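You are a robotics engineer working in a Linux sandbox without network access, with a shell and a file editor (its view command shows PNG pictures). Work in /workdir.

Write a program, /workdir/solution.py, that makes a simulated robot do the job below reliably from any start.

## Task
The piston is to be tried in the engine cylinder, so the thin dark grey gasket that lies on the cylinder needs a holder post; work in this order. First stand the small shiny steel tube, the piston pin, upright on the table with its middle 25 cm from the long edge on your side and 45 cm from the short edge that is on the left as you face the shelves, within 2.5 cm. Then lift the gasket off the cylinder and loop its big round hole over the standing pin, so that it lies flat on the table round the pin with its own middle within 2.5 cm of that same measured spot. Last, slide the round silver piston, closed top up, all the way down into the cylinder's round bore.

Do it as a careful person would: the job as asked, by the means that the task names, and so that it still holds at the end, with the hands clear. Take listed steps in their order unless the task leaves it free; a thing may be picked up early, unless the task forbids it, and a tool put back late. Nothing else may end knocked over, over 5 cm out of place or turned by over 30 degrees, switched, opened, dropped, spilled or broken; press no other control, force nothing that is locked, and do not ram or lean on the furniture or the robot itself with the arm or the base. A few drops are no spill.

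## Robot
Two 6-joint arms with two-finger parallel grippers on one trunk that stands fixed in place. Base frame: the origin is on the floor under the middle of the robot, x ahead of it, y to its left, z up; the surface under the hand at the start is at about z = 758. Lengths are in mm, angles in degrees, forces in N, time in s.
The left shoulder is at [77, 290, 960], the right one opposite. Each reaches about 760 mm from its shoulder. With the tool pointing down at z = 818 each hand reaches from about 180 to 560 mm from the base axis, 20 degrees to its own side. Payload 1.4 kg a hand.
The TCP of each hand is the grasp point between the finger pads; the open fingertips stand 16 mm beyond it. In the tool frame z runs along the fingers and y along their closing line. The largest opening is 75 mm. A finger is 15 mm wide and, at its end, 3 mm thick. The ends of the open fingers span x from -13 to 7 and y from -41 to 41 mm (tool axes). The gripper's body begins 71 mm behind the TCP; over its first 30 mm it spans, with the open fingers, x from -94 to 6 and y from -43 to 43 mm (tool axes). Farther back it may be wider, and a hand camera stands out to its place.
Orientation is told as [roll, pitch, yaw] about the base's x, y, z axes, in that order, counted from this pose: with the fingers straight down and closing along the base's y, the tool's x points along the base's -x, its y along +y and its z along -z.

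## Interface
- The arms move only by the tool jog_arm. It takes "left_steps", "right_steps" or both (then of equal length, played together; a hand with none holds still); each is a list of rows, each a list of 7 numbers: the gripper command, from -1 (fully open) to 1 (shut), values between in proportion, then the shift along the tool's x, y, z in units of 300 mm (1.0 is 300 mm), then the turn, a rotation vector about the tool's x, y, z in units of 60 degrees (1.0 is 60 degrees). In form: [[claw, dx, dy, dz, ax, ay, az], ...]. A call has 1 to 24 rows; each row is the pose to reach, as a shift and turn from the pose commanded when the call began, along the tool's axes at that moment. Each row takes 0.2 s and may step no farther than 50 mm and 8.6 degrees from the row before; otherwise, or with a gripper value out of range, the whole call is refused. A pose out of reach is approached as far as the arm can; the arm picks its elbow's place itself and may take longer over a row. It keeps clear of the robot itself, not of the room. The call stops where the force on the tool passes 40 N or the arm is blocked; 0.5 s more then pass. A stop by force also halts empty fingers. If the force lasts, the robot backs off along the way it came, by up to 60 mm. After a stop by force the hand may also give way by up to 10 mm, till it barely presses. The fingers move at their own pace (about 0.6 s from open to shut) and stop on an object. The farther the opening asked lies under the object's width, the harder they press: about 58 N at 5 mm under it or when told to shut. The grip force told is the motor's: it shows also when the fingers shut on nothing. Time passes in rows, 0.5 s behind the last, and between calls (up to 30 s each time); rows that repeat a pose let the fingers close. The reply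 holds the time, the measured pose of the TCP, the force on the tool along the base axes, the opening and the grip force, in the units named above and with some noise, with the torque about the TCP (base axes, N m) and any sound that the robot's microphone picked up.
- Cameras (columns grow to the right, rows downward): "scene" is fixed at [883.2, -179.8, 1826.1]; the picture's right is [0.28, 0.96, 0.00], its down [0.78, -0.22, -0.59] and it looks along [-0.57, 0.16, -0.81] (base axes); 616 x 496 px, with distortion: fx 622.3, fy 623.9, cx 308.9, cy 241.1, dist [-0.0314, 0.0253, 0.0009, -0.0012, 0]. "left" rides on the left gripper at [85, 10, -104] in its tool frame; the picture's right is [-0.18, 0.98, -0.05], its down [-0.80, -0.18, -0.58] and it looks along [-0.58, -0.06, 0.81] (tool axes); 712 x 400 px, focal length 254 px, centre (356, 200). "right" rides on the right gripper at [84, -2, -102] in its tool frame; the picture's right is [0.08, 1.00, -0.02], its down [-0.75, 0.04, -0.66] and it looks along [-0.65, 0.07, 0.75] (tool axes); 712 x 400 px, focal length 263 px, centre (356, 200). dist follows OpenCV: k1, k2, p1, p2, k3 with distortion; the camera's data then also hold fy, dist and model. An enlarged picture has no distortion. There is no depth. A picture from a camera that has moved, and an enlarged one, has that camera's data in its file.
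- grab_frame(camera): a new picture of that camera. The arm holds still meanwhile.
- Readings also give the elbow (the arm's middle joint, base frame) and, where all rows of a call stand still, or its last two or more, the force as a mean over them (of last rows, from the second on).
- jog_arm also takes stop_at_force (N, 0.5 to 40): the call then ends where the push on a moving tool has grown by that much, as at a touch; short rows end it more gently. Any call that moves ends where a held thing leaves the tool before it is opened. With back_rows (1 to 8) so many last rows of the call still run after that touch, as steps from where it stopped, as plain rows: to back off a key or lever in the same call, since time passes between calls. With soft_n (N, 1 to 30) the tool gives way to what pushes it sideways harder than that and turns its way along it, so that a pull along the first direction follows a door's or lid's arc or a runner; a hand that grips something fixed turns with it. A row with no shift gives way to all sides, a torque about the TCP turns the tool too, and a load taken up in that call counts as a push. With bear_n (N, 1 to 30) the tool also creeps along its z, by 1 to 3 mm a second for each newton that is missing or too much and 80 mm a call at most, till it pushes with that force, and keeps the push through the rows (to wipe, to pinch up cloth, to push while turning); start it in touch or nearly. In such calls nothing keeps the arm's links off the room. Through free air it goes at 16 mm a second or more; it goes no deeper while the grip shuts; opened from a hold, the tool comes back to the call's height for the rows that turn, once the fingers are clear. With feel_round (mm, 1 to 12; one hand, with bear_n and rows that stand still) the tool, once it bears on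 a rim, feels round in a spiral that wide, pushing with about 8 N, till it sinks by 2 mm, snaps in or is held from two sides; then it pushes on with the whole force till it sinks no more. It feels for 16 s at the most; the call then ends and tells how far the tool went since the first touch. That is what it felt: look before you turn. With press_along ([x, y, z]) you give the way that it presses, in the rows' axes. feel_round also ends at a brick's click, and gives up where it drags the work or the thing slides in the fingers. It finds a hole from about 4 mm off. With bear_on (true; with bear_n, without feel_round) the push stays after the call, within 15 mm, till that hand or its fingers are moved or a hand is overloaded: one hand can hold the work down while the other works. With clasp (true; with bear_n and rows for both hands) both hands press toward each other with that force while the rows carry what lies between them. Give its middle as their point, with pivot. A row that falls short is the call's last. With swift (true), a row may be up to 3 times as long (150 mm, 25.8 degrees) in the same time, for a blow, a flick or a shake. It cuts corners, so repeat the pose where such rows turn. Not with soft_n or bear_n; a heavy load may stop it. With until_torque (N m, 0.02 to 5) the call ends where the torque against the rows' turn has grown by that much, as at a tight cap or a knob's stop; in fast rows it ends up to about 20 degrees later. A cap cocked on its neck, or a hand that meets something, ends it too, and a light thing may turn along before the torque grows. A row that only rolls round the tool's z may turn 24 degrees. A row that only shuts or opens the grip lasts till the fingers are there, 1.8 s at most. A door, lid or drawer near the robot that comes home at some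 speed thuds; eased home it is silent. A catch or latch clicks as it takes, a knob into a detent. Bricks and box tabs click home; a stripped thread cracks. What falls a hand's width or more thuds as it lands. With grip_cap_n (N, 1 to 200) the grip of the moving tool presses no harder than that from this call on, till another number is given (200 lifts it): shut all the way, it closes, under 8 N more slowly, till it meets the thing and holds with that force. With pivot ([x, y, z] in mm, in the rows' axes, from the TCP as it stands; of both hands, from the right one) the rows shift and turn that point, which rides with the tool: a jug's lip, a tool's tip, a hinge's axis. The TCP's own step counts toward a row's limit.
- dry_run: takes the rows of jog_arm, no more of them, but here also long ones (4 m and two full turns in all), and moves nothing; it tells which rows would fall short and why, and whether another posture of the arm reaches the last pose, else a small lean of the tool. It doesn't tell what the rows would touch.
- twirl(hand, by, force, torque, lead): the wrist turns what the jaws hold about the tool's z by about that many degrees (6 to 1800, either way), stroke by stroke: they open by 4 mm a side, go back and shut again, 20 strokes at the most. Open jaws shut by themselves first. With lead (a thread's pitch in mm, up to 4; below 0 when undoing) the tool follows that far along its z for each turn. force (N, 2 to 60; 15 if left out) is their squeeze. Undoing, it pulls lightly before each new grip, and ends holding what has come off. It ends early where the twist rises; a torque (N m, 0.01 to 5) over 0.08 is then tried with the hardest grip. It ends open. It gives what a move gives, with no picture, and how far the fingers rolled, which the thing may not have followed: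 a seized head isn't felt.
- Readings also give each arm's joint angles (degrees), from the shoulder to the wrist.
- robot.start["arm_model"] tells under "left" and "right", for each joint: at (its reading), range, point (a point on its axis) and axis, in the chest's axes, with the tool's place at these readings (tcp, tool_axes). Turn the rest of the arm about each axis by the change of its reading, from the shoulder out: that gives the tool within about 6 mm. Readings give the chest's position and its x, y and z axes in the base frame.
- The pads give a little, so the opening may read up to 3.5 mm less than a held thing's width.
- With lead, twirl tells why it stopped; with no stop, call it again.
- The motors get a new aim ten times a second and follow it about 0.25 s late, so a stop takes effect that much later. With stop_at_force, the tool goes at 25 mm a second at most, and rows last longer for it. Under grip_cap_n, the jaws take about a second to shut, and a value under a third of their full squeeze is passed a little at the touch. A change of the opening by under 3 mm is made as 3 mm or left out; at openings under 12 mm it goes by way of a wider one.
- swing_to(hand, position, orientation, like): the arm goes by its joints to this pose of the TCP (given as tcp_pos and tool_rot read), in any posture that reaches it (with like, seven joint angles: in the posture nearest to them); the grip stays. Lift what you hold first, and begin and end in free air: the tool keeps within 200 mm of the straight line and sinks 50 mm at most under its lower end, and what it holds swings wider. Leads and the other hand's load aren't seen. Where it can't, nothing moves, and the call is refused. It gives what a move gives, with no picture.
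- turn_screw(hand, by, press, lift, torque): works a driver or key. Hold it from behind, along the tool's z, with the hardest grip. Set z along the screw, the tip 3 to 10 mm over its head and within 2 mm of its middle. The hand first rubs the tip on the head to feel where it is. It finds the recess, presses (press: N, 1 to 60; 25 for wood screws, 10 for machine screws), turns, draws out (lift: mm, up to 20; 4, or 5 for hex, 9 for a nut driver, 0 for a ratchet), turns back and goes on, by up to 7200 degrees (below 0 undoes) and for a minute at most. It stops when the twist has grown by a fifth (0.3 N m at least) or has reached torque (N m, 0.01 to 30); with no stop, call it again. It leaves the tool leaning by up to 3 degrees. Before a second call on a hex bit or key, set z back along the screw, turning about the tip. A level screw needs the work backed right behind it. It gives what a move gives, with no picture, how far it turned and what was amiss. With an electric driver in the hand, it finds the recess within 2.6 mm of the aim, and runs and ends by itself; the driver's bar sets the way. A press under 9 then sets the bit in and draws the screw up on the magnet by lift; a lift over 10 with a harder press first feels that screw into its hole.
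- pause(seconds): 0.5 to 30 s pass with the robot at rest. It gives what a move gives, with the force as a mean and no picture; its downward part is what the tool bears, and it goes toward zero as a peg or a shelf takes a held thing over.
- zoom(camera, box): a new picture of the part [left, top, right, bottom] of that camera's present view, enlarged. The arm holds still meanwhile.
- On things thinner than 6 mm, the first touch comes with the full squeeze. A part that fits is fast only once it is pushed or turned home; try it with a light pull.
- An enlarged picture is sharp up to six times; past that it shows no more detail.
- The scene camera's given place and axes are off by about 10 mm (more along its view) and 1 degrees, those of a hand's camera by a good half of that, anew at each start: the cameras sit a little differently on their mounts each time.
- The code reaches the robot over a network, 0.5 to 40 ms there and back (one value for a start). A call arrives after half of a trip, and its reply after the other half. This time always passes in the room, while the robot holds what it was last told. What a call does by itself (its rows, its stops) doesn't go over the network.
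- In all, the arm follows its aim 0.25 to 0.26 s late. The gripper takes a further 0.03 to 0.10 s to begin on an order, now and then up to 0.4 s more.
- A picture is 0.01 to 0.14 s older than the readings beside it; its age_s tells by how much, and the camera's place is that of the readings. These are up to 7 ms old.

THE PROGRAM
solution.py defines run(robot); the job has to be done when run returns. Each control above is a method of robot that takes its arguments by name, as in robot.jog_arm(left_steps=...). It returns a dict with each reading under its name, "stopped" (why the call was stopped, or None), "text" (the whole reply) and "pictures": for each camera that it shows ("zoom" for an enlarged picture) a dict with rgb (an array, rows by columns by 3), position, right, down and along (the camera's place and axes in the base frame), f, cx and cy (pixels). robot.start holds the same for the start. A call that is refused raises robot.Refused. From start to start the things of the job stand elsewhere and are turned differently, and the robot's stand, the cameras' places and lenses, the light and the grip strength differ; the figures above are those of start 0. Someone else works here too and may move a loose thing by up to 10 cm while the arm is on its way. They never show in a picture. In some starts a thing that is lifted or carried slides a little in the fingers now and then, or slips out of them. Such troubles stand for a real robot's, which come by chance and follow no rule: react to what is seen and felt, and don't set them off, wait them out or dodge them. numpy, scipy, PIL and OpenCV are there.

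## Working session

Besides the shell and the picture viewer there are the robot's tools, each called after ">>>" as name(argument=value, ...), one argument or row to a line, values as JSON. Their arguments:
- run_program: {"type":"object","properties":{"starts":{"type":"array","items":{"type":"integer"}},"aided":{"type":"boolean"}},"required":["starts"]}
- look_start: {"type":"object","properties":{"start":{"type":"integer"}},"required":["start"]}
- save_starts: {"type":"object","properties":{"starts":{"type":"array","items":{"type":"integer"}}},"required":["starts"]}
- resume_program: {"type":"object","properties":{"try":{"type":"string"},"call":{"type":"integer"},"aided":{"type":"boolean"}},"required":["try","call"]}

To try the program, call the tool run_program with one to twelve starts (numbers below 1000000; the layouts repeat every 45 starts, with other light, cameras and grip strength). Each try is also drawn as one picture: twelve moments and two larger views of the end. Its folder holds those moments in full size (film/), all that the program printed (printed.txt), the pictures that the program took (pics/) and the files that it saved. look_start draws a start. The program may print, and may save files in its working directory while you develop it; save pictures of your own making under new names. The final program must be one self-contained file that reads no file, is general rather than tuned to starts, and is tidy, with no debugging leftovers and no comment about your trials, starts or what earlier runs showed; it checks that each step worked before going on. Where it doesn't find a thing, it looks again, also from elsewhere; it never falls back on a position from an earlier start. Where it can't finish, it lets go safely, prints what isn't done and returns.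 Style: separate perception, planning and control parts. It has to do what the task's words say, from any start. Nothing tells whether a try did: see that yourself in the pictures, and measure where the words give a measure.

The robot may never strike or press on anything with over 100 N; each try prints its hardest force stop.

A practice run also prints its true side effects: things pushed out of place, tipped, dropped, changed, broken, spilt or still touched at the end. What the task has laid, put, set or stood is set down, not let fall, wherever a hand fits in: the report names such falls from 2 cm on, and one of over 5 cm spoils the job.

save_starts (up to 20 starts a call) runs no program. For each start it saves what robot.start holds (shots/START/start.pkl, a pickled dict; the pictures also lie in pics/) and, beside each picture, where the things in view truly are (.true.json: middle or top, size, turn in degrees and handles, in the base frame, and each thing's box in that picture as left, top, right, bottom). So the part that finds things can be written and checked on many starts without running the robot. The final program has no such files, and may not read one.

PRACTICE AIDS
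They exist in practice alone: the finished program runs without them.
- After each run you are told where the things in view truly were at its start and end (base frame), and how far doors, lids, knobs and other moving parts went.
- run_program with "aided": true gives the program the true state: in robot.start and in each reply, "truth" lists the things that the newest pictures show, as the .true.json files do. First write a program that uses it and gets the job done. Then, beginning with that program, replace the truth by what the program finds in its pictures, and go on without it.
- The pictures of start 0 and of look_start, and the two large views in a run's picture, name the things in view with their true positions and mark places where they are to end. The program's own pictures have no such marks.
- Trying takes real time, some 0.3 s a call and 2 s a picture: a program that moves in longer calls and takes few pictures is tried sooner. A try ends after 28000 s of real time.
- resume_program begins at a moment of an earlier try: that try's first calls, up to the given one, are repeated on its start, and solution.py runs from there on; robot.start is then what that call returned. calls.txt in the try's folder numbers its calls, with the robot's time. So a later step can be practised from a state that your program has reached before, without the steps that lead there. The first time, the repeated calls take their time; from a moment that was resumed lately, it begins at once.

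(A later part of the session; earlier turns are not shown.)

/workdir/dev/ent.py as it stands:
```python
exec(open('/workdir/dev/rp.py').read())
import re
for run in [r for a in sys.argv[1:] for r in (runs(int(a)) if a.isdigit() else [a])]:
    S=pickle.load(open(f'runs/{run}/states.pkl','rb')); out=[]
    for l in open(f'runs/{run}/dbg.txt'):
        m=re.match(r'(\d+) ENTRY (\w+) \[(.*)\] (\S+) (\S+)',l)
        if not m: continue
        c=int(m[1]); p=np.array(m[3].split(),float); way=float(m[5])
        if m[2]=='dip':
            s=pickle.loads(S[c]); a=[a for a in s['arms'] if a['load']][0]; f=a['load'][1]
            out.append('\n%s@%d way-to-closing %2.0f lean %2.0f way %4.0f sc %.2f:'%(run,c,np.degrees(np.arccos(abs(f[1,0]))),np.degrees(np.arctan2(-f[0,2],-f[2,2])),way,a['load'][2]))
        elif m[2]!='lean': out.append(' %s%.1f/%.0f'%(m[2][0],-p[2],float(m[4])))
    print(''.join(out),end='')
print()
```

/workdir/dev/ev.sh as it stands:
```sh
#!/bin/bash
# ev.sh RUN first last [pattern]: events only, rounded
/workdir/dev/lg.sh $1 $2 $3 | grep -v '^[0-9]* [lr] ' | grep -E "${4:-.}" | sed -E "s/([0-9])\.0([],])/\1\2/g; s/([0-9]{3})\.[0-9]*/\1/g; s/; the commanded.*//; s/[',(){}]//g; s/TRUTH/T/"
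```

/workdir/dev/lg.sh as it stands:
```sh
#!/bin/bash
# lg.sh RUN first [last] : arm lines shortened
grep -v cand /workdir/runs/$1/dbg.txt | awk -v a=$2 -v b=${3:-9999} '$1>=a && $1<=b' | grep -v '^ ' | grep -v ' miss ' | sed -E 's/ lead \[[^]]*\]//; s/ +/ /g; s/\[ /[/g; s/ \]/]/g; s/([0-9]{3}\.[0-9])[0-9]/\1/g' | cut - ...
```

>>> run_program(
  starts=[50,49,74,67,72,65,68,69],
  aided=true,
)

```text
start 50: the program ran to its end; ended at 421 s after 200 calls; force stops 0; side effects: none; picture: runs/039_start50/film.png
truly, at the start (base frame, mm): wrist pin middle [633.0, 35.0, 786.0], turned -96.0 degrees; folding table top top [665.0, -264.0, 761.0], turned -89.0 degrees; steel head gasket middle [607.0, -97.0, 832.0], turned -89.0 degrees; piston middle [433.0, -142.0, 781.0], turned 64.0 degrees; engine cylinder middle [607.0, -84.0, 796.0], turned -89.0 degrees
truly, at the end (base frame, mm): wrist pin middle [452.0, 186.0, 786.0], turned -88.0 degrees; folding table top top [665.0, -264.0, 761.0], turned -89.0 degrees; steel head gasket middle [454.0, 186.0, 762.0], turned -63.0 degrees; piston middle [605.0, -83.0, 781.0], turned 39.0 degrees
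truly, parts that move: small torque wrench setting grip turns from 0 (shut) to 270 (open) degrees: 0 at the start, 0 to 0 on the way, 0 at the end
The job is done.

start 49: the program ran to its end; ended at 544 s after 250 calls; force stops 0; side effects: none; picture: runs/039_start49/film.png
truly, at the start (base frame, mm): wrist pin middle [728.0, 71.0, 777.0], turned 168.0 degrees; folding table top top [610.0, -339.0, 754.0], turned -96.0 degrees; steel head gasket middle [570.0, -163.0, 828.0], turned -96.0 degrees; piston middle [408.0, -41.0, 775.0], turned 124.0 degrees; cylinder bore top [572.0, -148.0, 754.0], turned -108.0 degrees; engine cylinder middle [572.0, -152.0, 790.0], turned -96.0 degrees; short socket middle [564.0, -416.0, 768.0], turned -86.0 degrees; cylinder stud middle [641.0, 454.0, 758.0], turned -93.0 degrees; cylinder stud middle [645.0, 494.0, 758.0], turned -97.0 degrees; cylinder stud middle [649.0, 474.0, 758.0], turned -95.0 degrees
truly, at the end (base frame, mm): wrist pin middle [454.0, 140.0, 777.0], turned 160.0 degrees; folding table top top [610.0, -339.0, 754.0], turned -96.0 degrees; steel head gasket middle [458.0, 136.0, 755.0], turned -66.0 degrees; piston middle [571.0, -144.0, 775.0], turned 103.0 degrees; cylinder bore top [571.0, -144.0, 754.0], turned -111.0 degrees; steel rule middle [536.0, -515.0, 755.0], turned 176.0 degrees; small torque wrench setting grip middle [459.0, -711.0, 771.0], turned to 0.0 degrees (shut 0.0, open 270.0); can lid middle [636.0, -467.0, 936.0], turned -21.0 degrees; short socket middle [564.0, -416.0, 768.0], turned -86.0 degrees; small ratchet middle [575.0, -560.0, 764.0], turned -167.0 degrees; parts cleaner can middle [636.0, -467.0, 844.0], turned -21.0 degrees
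truly, parts that move: small torque wrench setting grip turns from 0 (shut) to 270 (open) degrees: 0 at the start, 0 to 0 on the way, 0 at the end
Setback: the piston is not where it was.
The job is done.

start 74: the program ran to its end; ended at 429 s after 201 calls; force stops 0; side effects: none; picture: runs/039_start74/film.png
truly, at the start (base frame, mm): wrist pin middle [736.0, 45.0, 774.0], turned -173.0 degrees; folding table top top [646.0, -376.0, 752.0], turned -95.0 degrees; steel head gasket middle [602.0, -201.0, 820.0], turned -95.0 degrees; piston middle [429.0, -69.0, 771.0], turned -116.0 degrees; engine cylinder middle [603.0, -190.0, 786.0], turned -95.0 degrees; short socket middle [589.0, -479.0, 766.0], turned -71.0 degrees
truly, at the end (base frame, mm): wrist pin middle [478.0, 98.0, 774.0], turned -175.0 degrees; folding table top top [646.0, -376.0, 752.0], turned -95.0 degrees; steel head gasket middle [477.0, 93.0, 753.0], turned -70.0 degrees; piston middle [601.0, -186.0, 771.0], turned -156.0 degrees; cylinder bore top [601.0, -186.0, 753.0], turned -105.0 degrees; short socket middle [589.0, -479.0, 766.0], turned -71.0 degrees; steel rule middle [569.0, -576.0, 753.0], turned -162.0 degrees
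The job is done.

start 67: the program ran to its end; ended at 419 s after 197 calls; force stops 0; side effects: none; picture: runs/039_start67/film.png
truly, at the start (base frame, mm): wrist pin middle [699.0, 123.0, 789.0], turned 2.0 degrees; folding table top top [616.0, -312.0, 765.0], turned -91.0 degrees; steel head gasket middle [523.0, -140.0, 836.0], turned -91.0 degrees; piston middle [413.0, -18.0, 785.0], turned 18.0 degrees; cylinder bore top [524.0, -125.0, 766.0], turned -103.0 degrees; engine cylinder middle [524.0, -128.0, 800.0], turned -91.0 degrees; cylinder stud middle [576.0, 481.0, 769.0], turned -88.0 degrees; cylinder stud middle [577.0, 519.0, 769.0], turned -92.0 degrees; cylinder stud middle [583.0, 500.0, 769.0], turned -90.0 degrees; short socket middle [561.0, -445.0, 779.0], turned -134.0 degrees; cylinder stud middle [584.0, 540.0, 769.0], turned -94.0 degrees; can lid middle [653.0, -437.0, 948.0], turned -16.0 degrees; steel rule middle [526.0, -485.0, 766.0], turned 172.0 degrees; parts cleaner can middle [653.0, -437.0, 855.0], turned -16.0 degrees
truly, at the end (base frame, mm): wrist pin middle [424.0, 150.0, 789.0], turned -5.0 degrees; folding table top top [616.0, -312.0, 765.0], turned -91.0 degrees; steel head gasket middle [426.0, 152.0, 766.0], turned 1.0 degrees; piston middle [521.0, -126.0, 785.0], turned 111.0 degrees; cylinder bore top [521.0, -126.0, 766.0], turned -98.0 degrees; steel rule middle [526.0, -485.0, 766.0], turned 172.0 degrees; short socket middle [561.0, -445.0, 779.0], turned -134.0 degrees; small torque wrench setting grip middle [499.0, -696.0, 782.0], turned to 0.0 degrees (shut 0.0, open 270.0); can lid middle [653.0, -437.0, 948.0], turned -16.0 degrees; small ratchet middle [601.0,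 -535.0, 775.0], turned -162.0 degrees
truly, parts that move: small torque wrench setting grip turns from 0 (shut) to 270 (open) degrees: 0 at the start, 0 to 0 on the way, 0 at the end
The job is done.

start 72: the program ran to its end; ended at 409 s after 193 calls; force stops 0; side effects: none; picture: runs/039_start72/film.png
truly, at the start (base frame, mm): wrist pin middle [433.0, 128.0, 777.0], turned 147.0 degrees; folding table top top [824.0, -6.0, 756.0], turned -48.0 degrees; steel head gasket middle [523.0, -49.0, 824.0], turned -48.0 degrees; piston middle [481.0, -226.0, 775.0], turned 34.0 degrees; engine cylinder middle [515.0, -41.0, 790.0], turned -48.0 degrees; head nut middle [574.0, 241.0, 760.0], turned 36.0 degrees; spark plug middle [405.0, 463.0, 830.0], turned -19.0 degrees; cylinder head middle [420.0, 458.0, 789.0], turned -19.0 degrees; head nut middle [634.0, 174.0, 760.0], turned -60.0 degrees; head nut middle [611.0, 303.0, 760.0], turned 18.0 degrees
truly, at the end (base frame, mm): wrist pin middle [359.0, 196.0, 777.0], turned 152.0 degrees; folding table top top [824.0, -6.0, 756.0], turned -48.0 degrees; steel head gasket middle [359.0, 200.0, 757.0], turned 71.0 degrees; piston middle [510.0, -38.0, 775.0], turned 53.0 degrees; spark plug middle [405.0, 463.0, 830.0], turned -19.0 degrees; cylinder stud middle [248.0, 542.0, 760.0], turned -45.0 degrees; cylinder stud middle [239.0, 560.0, 760.0], turned -47.0 degrees; cylinder stud middle [222.0, 570.0, 760.0], turned -49.0 degrees; cylinder head middle [420.0, 458.0, 789.0], turned -19.0 degrees
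The job is done.

start 65: the program ran to its end; ended at 420 s after 200 calls; force stops 0; side effects: none; picture: runs/039_start65/film.png
truly, at the start (base frame, mm): wrist pin middle [461.0, 62.0, 785.0], turned -99.0 degrees; folding table top top [696.0, -204.0, 762.0], turned -84.0 degrees; steel head gasket middle [488.0, -53.0, 831.0], turned -84.0 degrees; piston middle [313.0, -93.0, 782.0], turned -135.0 degrees; engine cylinder middle [487.0, -42.0, 796.0], turned -84.0 degrees; head nut middle [685.0, 166.0, 766.0], turned -37.0 degrees; short socket middle [638.0, -311.0, 776.0], turned -109.0 degrees
truly, at the end (base frame, mm): wrist pin middle [443.0, 234.0, 785.0], turned -80.0 degrees; folding table top top [696.0, -204.0, 762.0], turned -84.0 degrees; steel head gasket middle [446.0, 235.0, 763.0], turned 35.0 degrees; piston middle [482.0, -39.0, 782.0], turned -34.0 degrees
truly, parts that move: small torque wrench setting grip turns from 0 (shut) to 270 (open) degrees: 0 at the start, 0 to 0 on the way, 0 at the end
The job is done.

start 68: the program ran to its end; ended at 587 s after 287 calls; force stops 0; side effects: none; picture: runs/039_start68/film.png
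truly, at the start (base frame, mm): wrist pin middle [706.0, 200.0, 786.0], turned 12.0 degrees; folding table top top [699.0, -176.0, 763.0], turned -84.0 degrees; steel head gasket middle [518.0, -25.0, 831.0], turned -84.0 degrees; piston middle [392.0, 121.0, 782.0], turned 16.0 degrees; engine cylinder middle [517.0, -12.0, 797.0], turned -84.0 degrees
truly, at the end (base frame, mm): wrist pin middle [448.0, 259.0, 786.0], turned 14.0 degrees; folding table top top [699.0, -176.0, 763.0], turned -84.0 degrees; steel head gasket middle [448.0, 265.0, 764.0], turned 39.0 degrees; piston middle [518.0, -9.0, 782.0], turned 0.0 degrees; cylinder stud middle [561.0, 607.0, 767.0], turned -81.0 degrees; cylinder stud middle [565.0, 625.0, 767.0], turned -83.0 degrees; cylinder stud middle [557.0, 645.0, 767.0], turned -85.0 degrees
Setback: the left arm stopped (stopped in row 5 (left hand): the held thing left the tool; the commanded pose is now the measured one).
The job is done.

start 69: the program ran to its end; ended at 434 s after 207 calls; force stops 0; side effects: none; picture: runs/039_start69/film.png
truly, at the start (base frame, mm): wrist pin middle [556.0, -6.0, 779.0], turned -77.0 degrees; folding table top top [744.0, -298.0, 756.0], turned -84.0 degrees; steel head gasket middle [627.0, -140.0, 827.0], turned -84.0 degrees; piston middle [308.0, -152.0, 776.0], turned -110.0 degrees; cylinder bore top [625.0, -124.0, 756.0], turned -96.0 degrees; engine cylinder middle [626.0, -128.0, 791.0], turned -84.0 degrees; cylinder stud middle [607.0, 485.0, 760.0], turned -81.0 degrees; cylinder stud middle [603.0, 523.0, 760.0], turned -85.0 degrees; cylinder stud middle [611.0, 503.0, 760.0], turned -83.0 degrees; cylinder stud middle [608.0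, 542.0, 760.0], turned -87.0 degrees; short socket middle [709.0, -428.0, 769.0], turned -81.0 degrees
truly, at the end (base frame, mm): wrist pin middle [492.0, 136.0, 779.0], turned -64.0 degrees; folding table top top [744.0, -298.0, 756.0], turned -84.0 degrees; steel head gasket middle [493.0, 132.0, 756.0], turned -70.0 degrees; piston middle [624.0, -124.0, 776.0], turned -145.0 degrees
The job is done.
```

```bash
cd /workdir && cp -r src src_old7 && python3 dev/res.py 39; for s in 49 68; do echo == $s; dev/ev.sh 039_start$s 0 999 'SETBACK|PLAN|UNDONE|SLID|real'; done; python3 dev/ent.py 39; grep -h real runs/039_*/dbg.txt
```

```text
039_start49 250 pin [-5. -0.] 0 gasket [-2.  4.] 0 piston [  1.   3. -15.] cyl [-2.  5.] -3.0 dips 1 plans nggss setb 1
039_start50 200 pin [ 1. -0.] 0 gasket [1. 2.] 0 piston [  0.   3. -15.] cyl [-2. -2.] -3.0 dips 1 plans nggs setb 0
039_start65 200 pin [-7. -1.] 0 gasket [-8.  2.] 0 piston [ -1.   3. -14.] cyl [-4.  0.] 8.0 dips 1 plans nggs setb 0
039_start67 197 pin [-4.  5.] 0 gasket [-6.  7.] 0 piston [  0.   3. -15.] cyl [-3. -1.] 5.0 dips 1 plans nggs setb 0
039_start68 287 pin [-4.  1.] 0 gasket [-10.   1.] 0 piston [  0.   4. -15.] cyl [ 1. -1.] -5.0 dips 1 plans nggsss setb 1
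039_start69 207 pin [-3. -0.] 0 gasket [1. 0.] 0 piston [ -1.   4. -15.] cyl [-1.  0.] 0.0 dips 1 plans nggs setb 0
039_start72 193 pin [-6. -5.] 0 gasket [-9. -3.] 0 piston [ -2.   3. -15.] cyl [-3.  0.] 0.0 dips 1 plans nggs setb 0
039_start74 201 pin [-3. -4.] 0 gasket [ 3. -4.] 0 piston [  0.   3. -15.] cyl [-2.  1.] 2.0 dips 1 plans nggs setb 0
== 49
52 UNDONE [stand the pin on the spot]
52 PLAN pin left room 0.96 lean 63.0 swing 0.0 0.0
87 UNDONE [loop the gasket over the pin]
87 SLIDE -135 [-29.47 37.23 -0.]
87 PLAN gasket right room 1.0 lean 25.0 swing 0.0 -4.86
100 SLID [array[-29.15 34.82 -0.25] np.float640.9126637554585153]
100 SLIDE -135 [0.73 3.5 -0.]
100 PLAN gasket right room 1.0 lean 30.0 swing 15.64 19.04
141 UNDONE [slide the piston into the bore]
147 PLAN piston right room 1.0 lean 25.0 swing 60.0 -0.0
151 SETBACK the piston is not where it was
186 UNDONE [slide the piston into the bore]
195 PLAN piston left room 1.0 lean 56.0 swing 0.0 0.0
248 UNDONE []
250 real 889 cpu 108
== 68
52 UNDONE [stand the pin on the spot]
52 PLAN pin left room 1.0 lean 50.0 swing 0.0 0.0
87 UNDONE [loop the gasket over the pin]
87 SLIDE -135 [-31.84 26.03 -0.]
87 PLAN gasket right room 1.0 lean 25.0 swing 0.0 -4.24
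100 SLID [array[-32.73 28.18 -0.02] np.float640.855140186915888]
100 SLIDE -135 [1.02 -1.92 -0.]
100 PLAN gasket left room 1.0 lean -0.0 swing -95.76 1.18
142 UNDONE [slide the piston into the bore]
150 PLAN piston left room 1.0 lean 25.0 swing 20.0 0.0
162 SETBACK the left arm stopped stopped in row 5 left hand: the held thing left the tool
189 UNDONE [slide the piston into the bore]
189 PLAN piston left room 0.63 lean -45.0 swing -89.82 85.0
229 UNDONE [slide the piston into the bore]
238 PLAN piston right room 1.0 lean 25.0 swing 0.0 -0.0
285 UNDONE []
287 real 944 cpu 112

039_start49@219 way-to-closing 63 lean 56 way  109 sc 1.10: r8.5/-2 w19.1/-1
039_start50@168 way-to-closing 79 lean 35 way -147 sc 1.05: r5.3/-0 w15.7/-1
039_start65@168 way-to-closing 12 lean  0 way -121 sc 1.02: r3.1/-1 w14.1/-1
039_start67@164 way-to-closing 21 lean  0 way -165 sc 1.05: r3.8/-1 w13.5/-1 w16.6/-1
039_start68@255 way-to-closing 33 lean 22 way  -91 sc 1.03: r4.9/-1 w14.6/-0
039_start69@170 way-to-closing 61 lean 37 way -133 sc 1.06: r6.1/-2 w8.9/-0 w9.5/-2 w15.3/-0
039_start72@160 way-to-closing 21 lean 20 way  142 sc 1.02: r3.4/-1 w14.0/-1 w19.1/-0
039_start74@164 way-to-closing 12 lean 25 way  113 sc 1.02: r5.3/-1 w6.0/-0 w9.9/-0 w14.3/-1
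250 real 889.7 cpu 108.39
200 real 673.92 cpu 78.6
200 real 706.37 cpu 74.03
197 real 667.96 cpu 74.1
287 real 944.6 cpu 112.14
207 real 719.86 cpu 79.94
193 real 660.71 cpu 72.67
201 real 705.53 cpu 82.59
```

View /workdir/runs/039_start68/film.png

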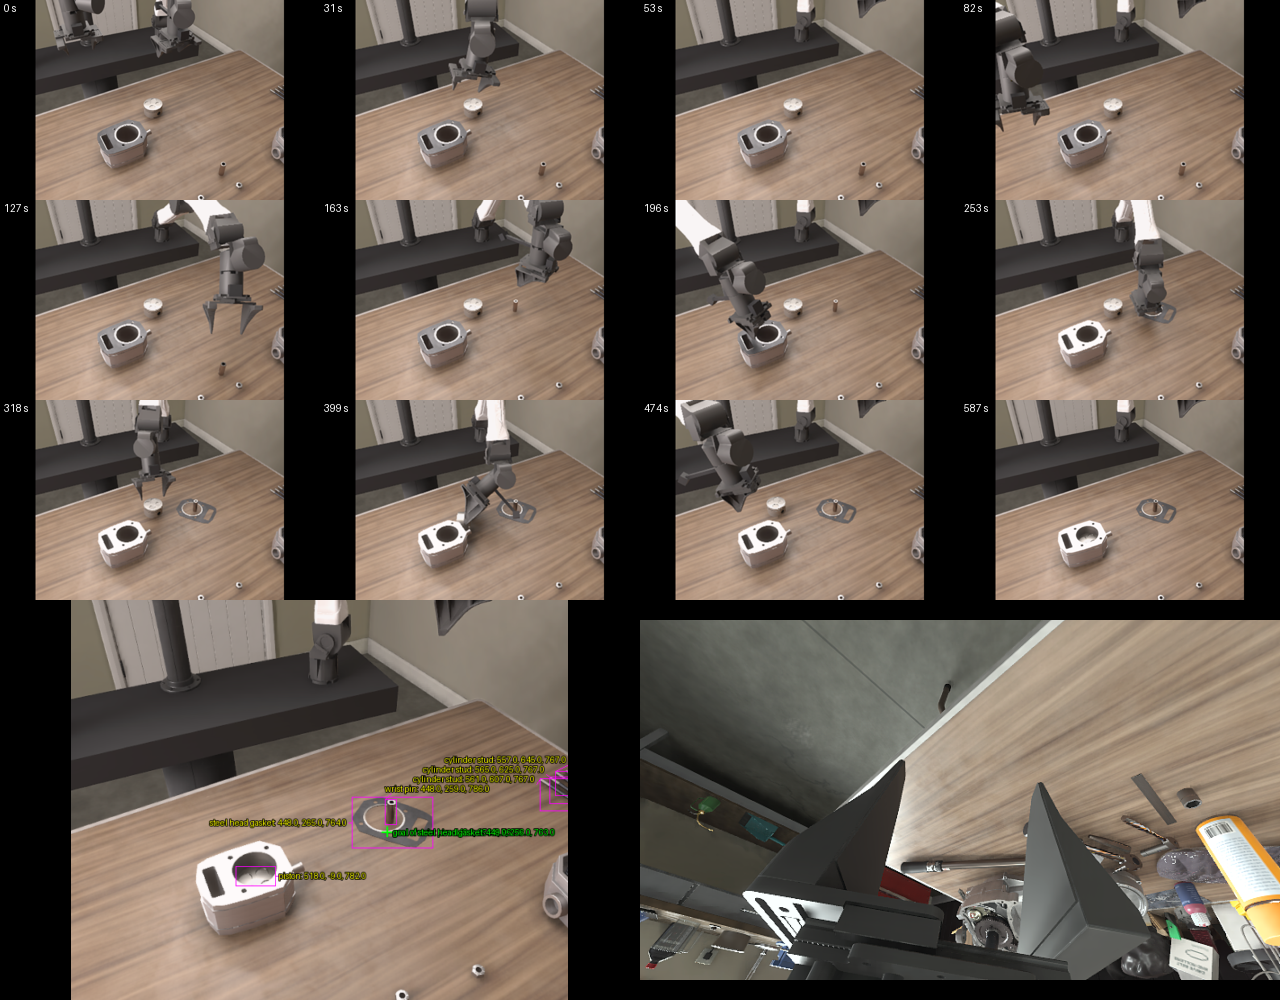

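>>> run_program(
  starts=[45,46,48,51,52,53,54,55,56,57,58,59],
  aided=true,
)

```text
start 45: the program ran to its end; ended at 1732 s after 742 calls; force stops 0; side effects: none; picture: runs/040_start45/film.png
truly, at the start (base frame, mm): wrist pin middle [491.0, 84.0, 782.0], turned 175.0 degrees; folding table top top [580.0, -342.0, 758.0], turned -92.0 degrees; steel head gasket middle [354.0, -162.0, 825.0], turned -92.0 degrees; piston middle [257.0, -20.0, 776.0], turned -75.0 degrees; cylinder bore top [355.0, -147.0, 758.0], turned -104.0 degrees; engine cylinder middle [354.0, -150.0, 791.0], turned -92.0 degrees; cylinder stud middle [556.0, 451.0, 761.0], turned -89.0 degrees; cylinder stud middle [558.0, 491.0, 761.0], turned -93.0 degrees; cylinder stud middle [563.0, 471.0, 761.0], turned -91.0 degrees; cylinder stud middle [565.0, 511.0, 761.0], turned -95.0 degrees; head nut middle [587.0, 10.0, 762.0], turned 36.0 degrees; head nut middle [630.0, -42.0, 762.0], turned -28.0 degrees; head nut middle [623.0, 18.0, 762.0], turned -30.0 degrees; spark plug middle [663.0, 301.0, 833.0], turned -102.0 degrees
truly, at the end (base frame, mm): wrist pin middle [392.0, 160.0, 765.0], turned -180.0 degrees; folding table top top [580.0, -342.0, 758.0], turned -92.0 degrees; steel head gasket middle [298.0, 281.0, 758.0], turned 86.0 degrees; piston middle [257.0, -20.0, 776.0], turned -75.0 degrees; cylinder bore top [355.0, -147.0, 758.0], turned -104.0 degrees; short socket middle [522.0, -466.0, 771.0], turned -119.0 degrees; steel rule middle [519.0, -522.0, 759.0], turned 180.0 degrees; can lid middle [615.0, -467.0, 940.0], turned -17.0 degrees; engine cylinder middle [354.0, -150.0, 791.0], turned -92.0 degrees; small torque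 wrench setting grip middle [456.0, -724.0, 774.0], turned to 0.0 degrees (shut 0.0, open 270.0); small ratchet middle [561.0, -565.0, 767.0], turned -163.0 degrees; cylinder stud middle [556.0, 451.0, 761.0], turned -89.0 degrees; cylinder stud middle [558.0, 491.0, 761.0], turned -93.0 degrees; parts cleaner can middle [615.0, -467.0, 847.0], turned -17.0 degrees; cylinder stud middle [563.0, 471.0, 761.0], turned -91.0 degrees; cylinder stud middle [565.0, 511.0, 761.0], turned -95.0 degrees
truly, parts that move: small torque wrench setting grip turns from 0 (shut) to 270 (open) degrees: 0 at the start, 0 to 0 on the way, 0 at the end
Setback: the right arm stopped (stopped in row 6 (right hand): the held thing left the tool; the commanded pose is now the measured one).
Setback: the pin is not where it was.
Setback: no hand gets near enough to look.
Setback: the pin is not to be found.
Setback: no arm can move the pin.
Setback: no arm can move the pin.
Setback: no arm can move the pin.
Setback: no arm can move the pin.
Setback: the pin is not to be found.
Setback: no arm can move the pin.
Not done: stand the pin on the spot; loop the gasket over the pin; slide the piston into the bore.

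start 46: the program ran to its end; ended at 406 s after 191 calls; force stops 0; side effects: none; picture: runs/040_start46/film.png
truly, at the start (base frame, mm): wrist pin middle [534.0, 172.0, 790.0], turned 7.0 degrees; folding table top top [652.0, -284.0, 767.0], turned -89.0 degrees; steel head gasket middle [414.0, -117.0, 839.0], turned -89.0 degrees; piston middle [221.0, -44.0, 787.0], turned 81.0 degrees; cylinder bore top [414.0, -101.0, 767.0], turned -101.0 degrees; engine cylinder middle [414.0, -105.0, 802.0], turned -89.0 degrees; cylinder stud middle [587.0, 508.0, 771.0], turned -86.0 degrees; cylinder stud middle [587.0, 546.0, 771.0], turned -90.0 degrees; cylinder stud middle [593.0, 526.0, 771.0], turned -88.0 degrees; cylinder stud middle [593.0, 565.0, 771.0], turned -92.0 degrees; head nut middle [683.0, -40.0, 771.0], turned -57.0 degrees; head nut middle [654.0, 87.0, 771.0], turned 27.0 degrees
truly, at the end (base frame, mm): wrist pin middle [438.0, 172.0, 790.0], turned 3.0 degrees; folding table top top [652.0, -284.0, 767.0], turned -89.0 degrees; steel head gasket middle [438.0, 175.0, 767.0], turned 86.0 degrees; piston middle [411.0, -101.0, 787.0], turned 51.0 degrees; cylinder bore top [411.0, -101.0, 767.0], turned -97.0 degrees; steel rule middle [584.0, -488.0, 768.0], turned -163.0 degrees; small torque wrench setting grip middle [548.0, -672.0, 783.0], turned to 0.0 degrees (shut 0.0, open 270.0); cylinder stud middle [587.0, 508.0, 771.0], turned -86.0 degrees; short socket middle [598.0, -431.0, 781.0], turned -135.0 degrees; cylinder stud middle [587.0, 546.0, 771.0], turned -90.0 degrees; cylinder stud middle [593.0, 526.0, 771.0], turned -88.0 degrees
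truly, parts that move: small torque wrench setting grip turns from 0 (shut) to 270 (open) degrees: 0 at the start, 0 to 0 on the way, 0 at the end
The job is done.

start 48: the program ran to its end; ended at 419 s after 196 calls; force stops 0; side effects: none; picture: runs/040_start48/film.png
truly, at the start (base frame, mm): wrist pin middle [568.0, 140.0, 788.0], turned 146.0 degrees; steel head gasket middle [499.0, -175.0, 831.0], turned -95.0 degrees; piston middle [274.0, -42.0, 783.0], turned 51.0 degrees; cylinder bore top [500.0, -160.0, 765.0], turned -107.0 degrees; engine cylinder middle [500.0, -163.0, 797.0], turned -95.0 degrees; short socket middle [567.0, -509.0, 778.0], turned -149.0 degrees; cylinder stud middle [661.0, 436.0, 768.0], turned -92.0 degrees; cylinder stud middle [664.0, 476.0, 768.0], turned -96.0 degrees; cylinder stud middle [668.0, 456.0, 768.0], turned -94.0 degrees; cylinder stud middle [671.0, 493.0, 768.0], turned -98.0 degrees
truly, at the end (base frame, mm): wrist pin middle [484.0, 116.0, 788.0], turned 140.0 degrees; folding table top top [656.0, -358.0, 764.0], turned -95.0 degrees; steel head gasket middle [491.0, 115.0, 765.0], turned -46.0 degrees; piston middle [498.0, -160.0, 783.0], turned 104.0 degrees; short socket middle [567.0, -509.0, 778.0], turned -149.0 degrees; steel rule middle [588.0, -536.0, 766.0], turned 178.0 degrees
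truly, parts that move: small torque wrench setting grip turns from 0 (shut) to 270 (open) degrees: 0 at the start, 0 to 0 on the way, 0 at the end
The job is done.

start 51: the program ran to its end; ended at 421 s after 202 calls; force stops 0; side effects: none; picture: runs/040_start51/film.png
truly, at the start (base frame, mm): wrist pin middle [643.0, 97.0, 785.0], turned -174.0 degrees; folding table top top [653.0, -293.0, 762.0], turned -90.0 degrees; steel head gasket middle [518.0, -88.0, 829.0], turned -90.0 degrees; piston middle [272.0, -107.0, 781.0], turned -47.0 degrees; cylinder bore top [518.0, -72.0, 762.0], turned -102.0 degrees; engine cylinder middle [518.0, -75.0, 795.0], turned -90.0 degrees; cylinder stud middle [595.0, 500.0, 766.0], turned -87.0 degrees; short socket middle [591.0, -447.0, 776.0], turned -81.0 degrees; cylinder stud middle [595.0, 538.0, 766.0], turned -91.0 degrees; cylinder stud middle [601.0, 518.0, 766.0], turned -89.0 degrees; cylinder stud middle [601.0, 558.0, 766.0], turned -93.0 degrees; can lid middle [693.0, -417.0, 944.0], turned -15.0 degrees; parts cleaner can middle [693.0, -417.0, 852.0], turned -15.0 degrees; steel rule middle [599.0, -476.0, 763.0], turned -178.0 degrees
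truly, at the end (base frame, mm): wrist pin middle [447.0, 166.0, 785.0], turned -172.0 degrees; folding table top top [653.0, -293.0, 762.0], turned -90.0 degrees; steel head gasket middle [444.0, 162.0, 763.0], turned -109.0 degrees; piston middle [517.0, -70.0, 781.0], turned -22.0 degrees; cylinder bore top [517.0, -70.0, 762.0], turned -100.0 degrees; short socket middle [591.0, -447.0, 776.0], turned -81.0 degrees; cylinder stud middle [595.0, 500.0, 766.0], turned -87.0 degrees; small torque wrench setting grip middle [545.0, -680.0, 779.0], turned to 0.0 degrees (shut 0.0, open 270.0); cylinder stud middle [595.0, 538.0, 766.0], turned -91.0 degrees
truly, parts that move: small torque wrench setting grip turns from 0 (shut) to 270 (open) degrees: 0 at the start, 0 to 0 on the way, 0 at the end
The job is done.

start 52: the program ran to its end; ended at 579 s after 282 calls; force stops 0; side effects: none; picture: runs/040_start52/film.png
truly, at the start (base frame, mm): 
truly, at the end (base frame, mm): wrist pin middle [351.0, 207.0, 786.0], turned -144.0 degrees; steel head gasket middle [353.0, 211.0, 765.0], turned 72.0 degrees; piston middle [491.0, -32.0, 783.0], turned 50.0 degrees; cylinder stud middle [242.0, 556.0, 768.0], turned -45.0 degrees
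Setback: the right arm stopped (stopped in row 4 (right hand): the held thing left the tool; the commanded pose is now the measured one).
The job is done.

start 53: the program ran to its end; ended at 569 s after 268 calls; force stops 0; side effects: none; picture: runs/040_start53/film.png
truly, at the start (base frame, mm): wrist pin middle [670.0, 195.0, 785.0], turned 144.0 degrees; folding table top top [676.0, -278.0, 763.0], turned -90.0 degrees; steel head gasket middle [639.0, -108.0, 832.0], turned -90.0 degrees; piston middle [435.0, -16.0, 782.0], turned 121.0 degrees; engine cylinder middle [639.0, -96.0, 797.0], turned -90.0 degrees
truly, at the end (base frame, mm): wrist pin middle [474.0, 182.0, 785.0], turned 136.0 degrees; folding table top top [676.0, -278.0, 763.0], turned -90.0 degrees; steel head gasket middle [472.0, 181.0, 764.0], turned -85.0 degrees; piston middle [637.0, -95.0, 782.0], turned -175.0 degrees
truly, parts that move: small torque wrench setting grip turns from 0 (shut) to 270 (open) degrees: 0 at the start, 0 to 0 on the way, 0 at the end
Setback: the piston is not where it was.
The job is done.

start 54: the program ran to its end; ended at 417 s after 199 calls; force stops 0; side effects: none; picture: runs/040_start54/film.png
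truly, at the start (base frame, mm): wrist pin middle [518.0, 128.0, 784.0], turned -164.0 degrees; folding table top top [625.0, -284.0, 761.0], turned -94.0 degrees; steel head gasket middle [451.0, -101.0, 834.0], turned -94.0 degrees; piston middle [273.0, -184.0, 781.0], turned -97.0 degrees; cylinder bore top [452.0, -86.0, 761.0], turned -106.0 degrees; engine cylinder middle [451.0, -90.0, 797.0], turned -94.0 degrees; cylinder stud middle [624.0, 511.0, 764.0], turned -91.0 degrees; steel rule middle [517.0, -414.0, 762.0], turned -137.0 degrees; cylinder stud middle [626.0, 548.0, 764.0], turned -95.0 degrees; cylinder stud middle [631.0, 530.0, 764.0], turned -93.0 degrees; cylinder stud middle [634.0, 567.0, 764.0], turned -97.0 degrees; short socket middle [550.0, -431.0, 775.0], turned -140.0 degrees
truly, at the end (base frame, mm): wrist pin middle [441.0, 196.0, 784.0], turned -159.0 degrees; folding table top top [625.0, -284.0, 761.0], turned -94.0 degrees; steel head gasket middle [448.0, 194.0, 761.0], turned 29.0 degrees; piston middle [451.0, -86.0, 781.0], turned -76.0 degrees; cylinder bore top [451.0, -86.0, 761.0], turned -106.0 degrees; steel rule middle [517.0, -414.0, 762.0], turned -137.0 degrees; small torque wrench setting grip middle [489.0, -662.0, 778.0], turned to 0.0 degrees (shut 0.0, open 270.0); short socket middle [550.0, -431.0, 775.0], turned -140.0 degrees; can lid middle [656.0, -411.0, 943.0], turned -19.0 degrees; small ratchet middle [599.0, -506.0, 771.0], turned -165.0 degrees
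truly, parts that move: small torque wrench setting grip turns from 0 (shut) to 270 (open) degrees: 0 at the start, 0 to 0 on the way, 0 at the end
The job is done.

start 55: the program ran to its end; ended at 490 s after 235 calls; force stops 0; side effects: none; picture: runs/040_start55/film.png
truly, at the start (base frame, mm): wrist pin middle [570.0, 122.0, 779.0], turned 70.0 degrees; folding table top top [561.0, -366.0, 756.0], turned -97.0 degrees; steel head gasket middle [539.0, -193.0, 824.0], turned -97.0 degrees; piston middle [413.0, -22.0, 775.0], turned 128.0 degrees; cylinder bore top [540.0, -178.0, 756.0], turned -109.0 degrees; engine cylinder middle [540.0, -181.0, 790.0], turned -97.0 degrees; short socket middle [515.0, -452.0, 770.0], turned -118.0 degrees; cylinder stud middle [593.0, 428.0, 760.0], turned -94.0 degrees; cylinder stud middle [597.0, 466.0, 760.0], turned -98.0 degrees; cylinder stud middle [601.0, 445.0, 760.0], turned -96.0 degrees; can lid middle [587.0, -494.0, 939.0], turned -22.0 degrees; cylinder stud middle [606.0, 485.0, 760.0], turned -100.0 degrees; parts cleaner can middle [587.0, -494.0, 846.0], turned -22.0 degrees; steel rule middle [448.0, -550.0, 757.0], turned 177.0 degrees
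truly, at the end (base frame, mm): wrist pin middle [404.0, 113.0, 779.0], turned 61.0 degrees; folding table top top [561.0, -366.0, 756.0], turned -97.0 degrees; steel head gasket middle [411.0, 107.0, 757.0], turned -25.0 degrees; piston middle [538.0, -175.0, 775.0], turned 112.0 degrees; steel rule middle [448.0, -550.0, 757.0], turned 177.0 degrees; can lid middle [587.0, -494.0, 939.0], turned -22.0 degrees; short socket middle [515.0, -452.0, 770.0], turned -118.0 degrees; small ratchet middle [526.0, -587.0, 766.0], turned -167.0 degrees; small torque wrench setting grip middle [410.0, -739.0, 773.0], turned to 0.0 degrees (shut 0.0, open 270.0); parts cleaner can middle [587.0, -494.0, 846.0], turned -22.0 degrees; taper punch middle [518.0, -667.0, 763.0], turned 110.0 degrees
truly, parts that move: small torque wrench setting grip turns from 0 (shut) to 270 (open) degrees: 0 at the start, 0 to 0 on the way, 0 at the end
The job is done.

start 56: the program ran to its end; ended at 383 s after 191 calls; force stops 0; side effects: none; picture: runs/040_start56/film.png
truly, at the start (base frame, mm): wrist pin middle [675.0, 301.0, 779.0], turned -178.0 degrees; folding table top top [708.0, -174.0, 756.0], turned -83.0 degrees; steel head gasket middle [549.0, 29.0, 823.0], turned -83.0 degrees; piston middle [302.0, 98.0, 775.0], turned -59.0 degrees; engine cylinder middle [548.0, 41.0, 789.0], turned -83.0 degrees
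truly, at the end (base frame, mm): wrist pin middle [438.0, 266.0, 779.0], turned 175.0 degrees; folding table top top [708.0, -174.0, 756.0], turned -83.0 degrees; steel head gasket middle [446.0, 266.0, 757.0], turned 40.0 degrees; piston middle [546.0, 43.0, 775.0], turned -48.0 degrees; cylinder stud middle [560.0, 607.0, 760.0], turned -80.0 degrees; cylinder stud middle [564.0, 627.0, 760.0], turned -82.0 degrees; cylinder stud middle [556.0, 644.0, 760.0], turned -84.0 degrees
truly, parts that move: small torque wrench setting grip turns from 0 (shut) to 270 (open) degrees: 0 at the start, 0 to 0 on the way, 0 at the end
The job is done.

start 57: the program ran to its end; ended at 426 s after 201 calls; force stops 0; side effects: none; picture: runs/040_start57/film.png
truly, at the start (base frame, mm): wrist pin middle [615.0, -74.0, 791.0], turned -71.0 degrees; folding table top top [625.0, -377.0, 769.0], turned -96.0 degrees; steel head gasket middle [555.0, -199.0, 844.0], turned -96.0 degrees; piston middle [368.0, -176.0, 790.0], turned -80.0 degrees; engine cylinder middle [556.0, -187.0, 806.0], turned -96.0 degrees; steel rule middle [513.0, -516.0, 770.0], turned -136.0 degrees; can lid middle [651.0, -505.0, 952.0], turned -21.0 degrees; short socket middle [558.0, -524.0, 783.0], turned -149.0 degrees
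truly, at the end (base frame, mm): wrist pin middle [470.0, 100.0, 791.0], turned -62.0 degrees; folding table top top [625.0, -377.0, 769.0], turned -96.0 degrees; steel head gasket middle [474.0, 99.0, 770.0], turned -26.0 degrees; piston middle [554.0, -184.0, 790.0], turned -147.0 degrees; steel rule middle [513.0, -516.0, 770.0], turned -136.0 degrees; short socket middle [558.0, -524.0, 783.0], turned -149.0 degrees; can lid middle [651.0, -505.0, 952.0], turned -21.0 degrees; small torque wrench setting grip middle [475.0, -750.0, 786.0], turned to 0.0 degrees (shut 0.0, open 270.0); small ratchet middle [590.0, -598.0, 779.0], turned -167.0 degrees
truly, parts that move: small torque wrench setting grip turns from 0 (shut) to 270 (open) degrees: 0 at the start, 0 to 0 on the way, 0 at the end
The job is done.

start 58: the program ran to its end; ended at 428 s after 201 calls; force stops 0; side effects: none; picture: runs/040_start58/film.png
truly, at the start (base frame, mm): wrist pin middle [607.0, 188.0, 779.0], turned -150.0 degrees; folding table top top [653.0, -231.0, 758.0], turned -89.0 degrees; steel head gasket middle [514.0, -29.0, 829.0], turned -89.0 degrees; piston middle [272.0, 44.0, 777.0], turned 137.0 degrees; engine cylinder middle [513.0, -17.0, 793.0], turned -89.0 degrees; head nut middle [718.0, 122.0, 761.0], turned 4.0 degrees
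truly, at the end (base frame, mm): wrist pin middle [434.0, 222.0, 779.0], turned -151.0 degrees; folding table top top [653.0, -231.0, 758.0], turned -89.0 degrees; steel head gasket middle [437.0, 224.0, 758.0], turned 33.0 degrees; piston middle [512.0, -13.0, 777.0], turned 151.0 degrees; small torque wrench setting grip middle [552.0, -620.0, 774.0], turned to 0.0 degrees (shut 0.0, open 270.0); steel rule middle [576.0, -413.0, 759.0], turned 177.0 degrees; cylinder stud middle [579.0, 559.0, 762.0], turned -86.0 degrees; cylinder stud middle [578.0, 598.0, 762.0], turned -90.0 degrees; cylinder stud middle [584.0, 580.0, 762.0], turned -88.0 degrees
truly, parts that move: small torque wrench setting grip turns from 0 (shut) to 270 (open) degrees: 0 at the start, 0 to 0 on the way, 0 at the end
The job is done.

start 59: the program ran to its end; ended at 451 s after 218 calls; force stops 0; side effects: none; picture: runs/040_start59/film.png
truly, at the start (base frame, mm): wrist pin middle [642.0, 228.0, 792.0], turned 172.0 degrees; folding table top top [621.0, -226.0, 768.0], turned -88.0 degrees; steel head gasket middle [559.0, -58.0, 836.0], turned -88.0 degrees; piston middle [364.0, -5.0, 787.0], turned 171.0 degrees; cylinder bore top [558.0, -42.0, 768.0], turned -100.0 degrees; engine cylinder middle [558.0, -46.0, 802.0], turned -88.0 degrees
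truly, at the end (base frame, mm): wrist pin middle [401.0, 225.0, 792.0], turned 167.0 degrees; folding table top top [621.0, -226.0, 768.0], turned -88.0 degrees; steel head gasket middle [400.0, 222.0, 768.0], turned -103.0 degrees; piston middle [557.0, -42.0, 787.0], turned 145.0 degrees; cylinder bore top [557.0, -42.0, 768.0], turned -97.0 degrees; steel rule middle [519.0, -379.0, 768.0], turned -126.0 degrees; cylinder stud middle [539.0, 564.0, 771.0], turned -85.0 degrees; small torque wrench setting grip middle [524.0, -616.0, 784.0], turned to 0.0 degrees (shut 0.0, open 270.0); cylinder stud middle [537.0, 602.0, 771.0], turned -89.0 degrees; cylinder stud middle [544.0, 584.0, 771.0], turned -87.0 degrees; short socket middle [579.0, -379.0, 781.0], turned -114.0 degrees
truly, parts that move: small torque wrench setting grip turns from 0 (shut) to 270 (open) degrees: 0 at the start, 0 to 0 on the way, 0 at the end
The job is done.
```

```bash
cd /workdir && python3 dev/res.py 40; dev/ev.sh 040_start45 80 420 'SETBACK|PLAN|UNDONE|SLID|real|TRUTH|MEASURE|GLANCE|HOLD'
```

```text
040_start45 742 pin [-40.  -0.] 90 gasket [-158.  -99.] 0 piston [-97. 130. -15.] cyl [0. 0.] 0.0 dips 0 plans ngggn setb 10
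040_start46 191 pin [-5. -1.] 0 gasket [-8. -1.] 0 piston [ -1.   4. -15.] cyl [-2.  0.] 4.0 dips 1 plans nggs setb 0
040_start48 196 pin [-2. -8.] 0 gasket [-2. -1.] 0 piston [  0.   3. -14.] cyl [-2.  0.] 4.0 dips 1 plans nggs setb 0
040_start51 202 pin [-4. -1.] 0 gasket [-0. -4.] 0 piston [  0.   3. -14.] cyl [-1.  2.] 2.0 dips 1 plans nggs setb 0
040_start52 282 pin [-4. -2.] 0 gasket [-6.  2.] 0 piston [ -4.   3. -14.] cyl [0. 0.] 0.0 dips 1 plans nggsss setb 1
040_start53 268 pin [-5.  3.] 0 gasket [-4.  1.] 0 piston [  0.   3. -15.] cyl [-2. -2.] 0.0 dips 1 plans nnggss setb 1
040_start54 199 pin [-11. -12.] 0 gasket [-9. -5.] 0 piston [  0.   3. -16.] cyl [0. 1.] 0.0 dips 1 plans nggs setb 0
040_start55 235 pin [-1. -9.] 0 gasket [ 4. -2.] 0 piston [  1.   3. -15.] cyl [-3.  3.] 1.0 dips 1 plans nggss setb 0
040_start56 191 pin [-15.  -9.] 0 gasket [-14.  -1.] 0 piston [  0.   3. -14.] cyl [-2. -1.] -4.0 dips 1 plans nggs setb 0
040_start57 201 pin [-3.  1.] 0 gasket [-3.  5.] 0 piston [  0.   3. -16.] cyl [-2.  0.] 3.0 dips 1 plans nggs setb 0
040_start58 201 pin [-2. -6.] 0 gasket [-4. -3.] 0 piston [  0.   4. -16.] cyl [-1.  0.] 4.0 dips 1 plans nggs setb 0
040_start59 218 pin [-3.  1.] 0 gasket [-0. -0.] 0 piston [  0.   3. -15.] cyl [-1.  1.] 3.0 dips 2 plans nggs setb 0
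85 MEASURE gasket [351 -149 828] [-0.36 -0.6 0.26] -93.06 1.0 0.87 0.81 tilted 0.06 0.87
85 UNDONE [loop the gasket over the pin]
85 SLIDE 180 [2.02 37.75 -0.]
85 PLAN gasket right room 1.0 lean -0.0 swing 0.0 -5.37
88 GLANCE gasket [351 -148 828] [-0.4 1.07 0.42] -92.65 0.88
98 T gasket: [356 -127 825] -91 0
98 SLID [array[1.98 34.07 -0.22] np.float640.9222797927461139]
98 SLIDE 180 [-1.21 4.14 -0.]
98 PLAN gasket right room 1.0 lean -0.0 swing -33.44 84.9
101 GLANCE gasket [353 -113 828] [-0.26 0.57 -0.43] -91.11 0.9
106 T gasket: [345 -127 836] -102 10
106 HOLD gasket [-6.58 -1.15 0.34] -11.49 0.36 tilted [-6.82 -0.3 -4.72] [6.95 -6.49] 0.91
109 SETBACK the right arm stopped stopped in row 6 right hand: the held thing left the tool
116 T st pin: [392 160 765] -180 90 gasket: [406 97 766] 15 9
120 MEASURE pin [389 134 808] [-1.41 11.25 0.34] -1.15 1.08 0.18 0.05 tilted 2.29 0.2
126 MEASURE pin [239 -3.79 769] [-2. -11.39 1.71] 73.42 1.08 0.35 0.17 tilted 89.15 0.34
135 MEASURE pin [567 -33.9 809] [-9.31 -13.73 0.68] 0.0 1.08 0.18 0.15 tilted 5.76 0.33
144 MEASURE pin [483 87.23 874] [0.12 -0.29 -0.7] 0.0 1.08 0.0 0.01 tilted 1.17 0.0
150 MEASURE pin [513 86.07 875] [10.06 -5.78 -0.39] 0.0 1.08 0.05 0.02 tilted 1.1 0.05
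201 MEASURE pin [679 270 809] [0.65 -2.54 0.99] 0.01 1.08 0.44 0.4 tilted 5.99 0.43
210 MEASURE pin [769 -193 808] [10.61 -11.52 0.15] 0.0 1.08 0.56 0.47 tilted 3.18 0.65
210 UNDONE [stand the pin on the spot]
218 MEASURE gasket [392 96.74 762] [6.49 -14.05 1.71] 43.41 1.0 0.2 0.31 tilted 5.89 0.23
224 MEASURE gasket [390 91.07 769] [0.23 -0.14 0.01] 14.89 1.0 0.92 0.87 tilted 9.3 0.92
224 PLAN gasket left room 1.0 lean -0.0 swing -42.81 3.74
227 GLANCE gasket [389 92.09 769] [-0.74 1.02 -0.4] 14.87 0.92
233 T gasket: [402 103 782] 18 10
233 HOLD gasket [-0.19 2.51 0.49] 2.27 0.85 tilted [-0.26 2.43 0.43] [-0.08 -0.46] 0.87
235 T gasket: [297 281 825] 85 1
235 HOLD gasket [-0.15 0.33 -0.08] -0.04 0.83 tilted [-0.17 0.33 -0.12] [0.33 -0.2] 0.82
245 T gasket: [298 281 758] 86 0
249 MEASURE pin [383 135 808] [-7.53 13. 0.32] -1.14 1.08 0.13 0.12 tilted 4.25 0.19
255 MEASURE pin [240 -4.59 766] [-1.08 -11.7 -1.21] 78.06 1.08 0.32 0.13 tilted 94.42 0.35
261 MEASURE pin [281 -11.68 768] [-7.98 -12.54 1.14] 83.9 1.08 0.32 0.03 tilted 89.71 0.33
270 MEASURE pin [228 -30.78 767] [13.01 9.23 0.28] -32.83 1.08 0.19 0.12 tilted 87.34 0.2
279 MEASURE pin [565 46.97 807] [-11.84 2.05 -1.05] 0.0 1.08 0.2 0.22 tilted 3.88 0.22
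327 MEASURE pin [779 -193 807] [-5.21 5.6 -0.82] 0.01 1.08 0.61 0.52 tilted 4.1 0.69
327 UNDONE [stand the pin on the spot]
335 MEASURE gasket [297 264 761] [-1.26 -0.29 0.01] 85.34 1.0 0.93 0.86 tilted 0.22 0.93
335 PLAN pin right room 0.8 lean 64.0 swing 0.0 20.0
340 GLANCE pin [764 -185 807] [-15.96 8.01 0.] 0.01 0.55
340 SETBACK the pin is not where it was
349 MEASURE pin [772 -197 808] [-7.4 -3.35 -0.46] 0.01 1.08 0.6 0.38 tilted 3.15 0.69
355 MEASURE pin [611 -245 876] [-3.1 7.74 0.4] -0.0 1.08 0.02 0.03 tilted 2.04 0.02
355 SETBACK no hand gets near enough to look
361 MEASURE pin [779 -193 807] [-0.56 -0.01 -0.59] 0.01 1.08 0.56 0.41 tilted 4.39 0.6
367 MEASURE pin [612 -178 876] [7.46 7.44 0.82] -0.0 1.08 0.08 0.06 tilted 0.21 0.08
373 MEASURE pin [612 -170 875] [8.66 -11.48 0.08] -0.0 1.08 0.06 0.06 tilted 1.5 0.06
379 MEASURE pin [607 -175 875] [11.67 -0.16 0.27] -0.0 1.08 0.08 0.07 tilted 0.42 0.06
385 MEASURE pin [619 -156 875] [12.06 -12.61 -0.22] 0.0 1.08 0.1 0.09 tilted 0.92 0.08
```

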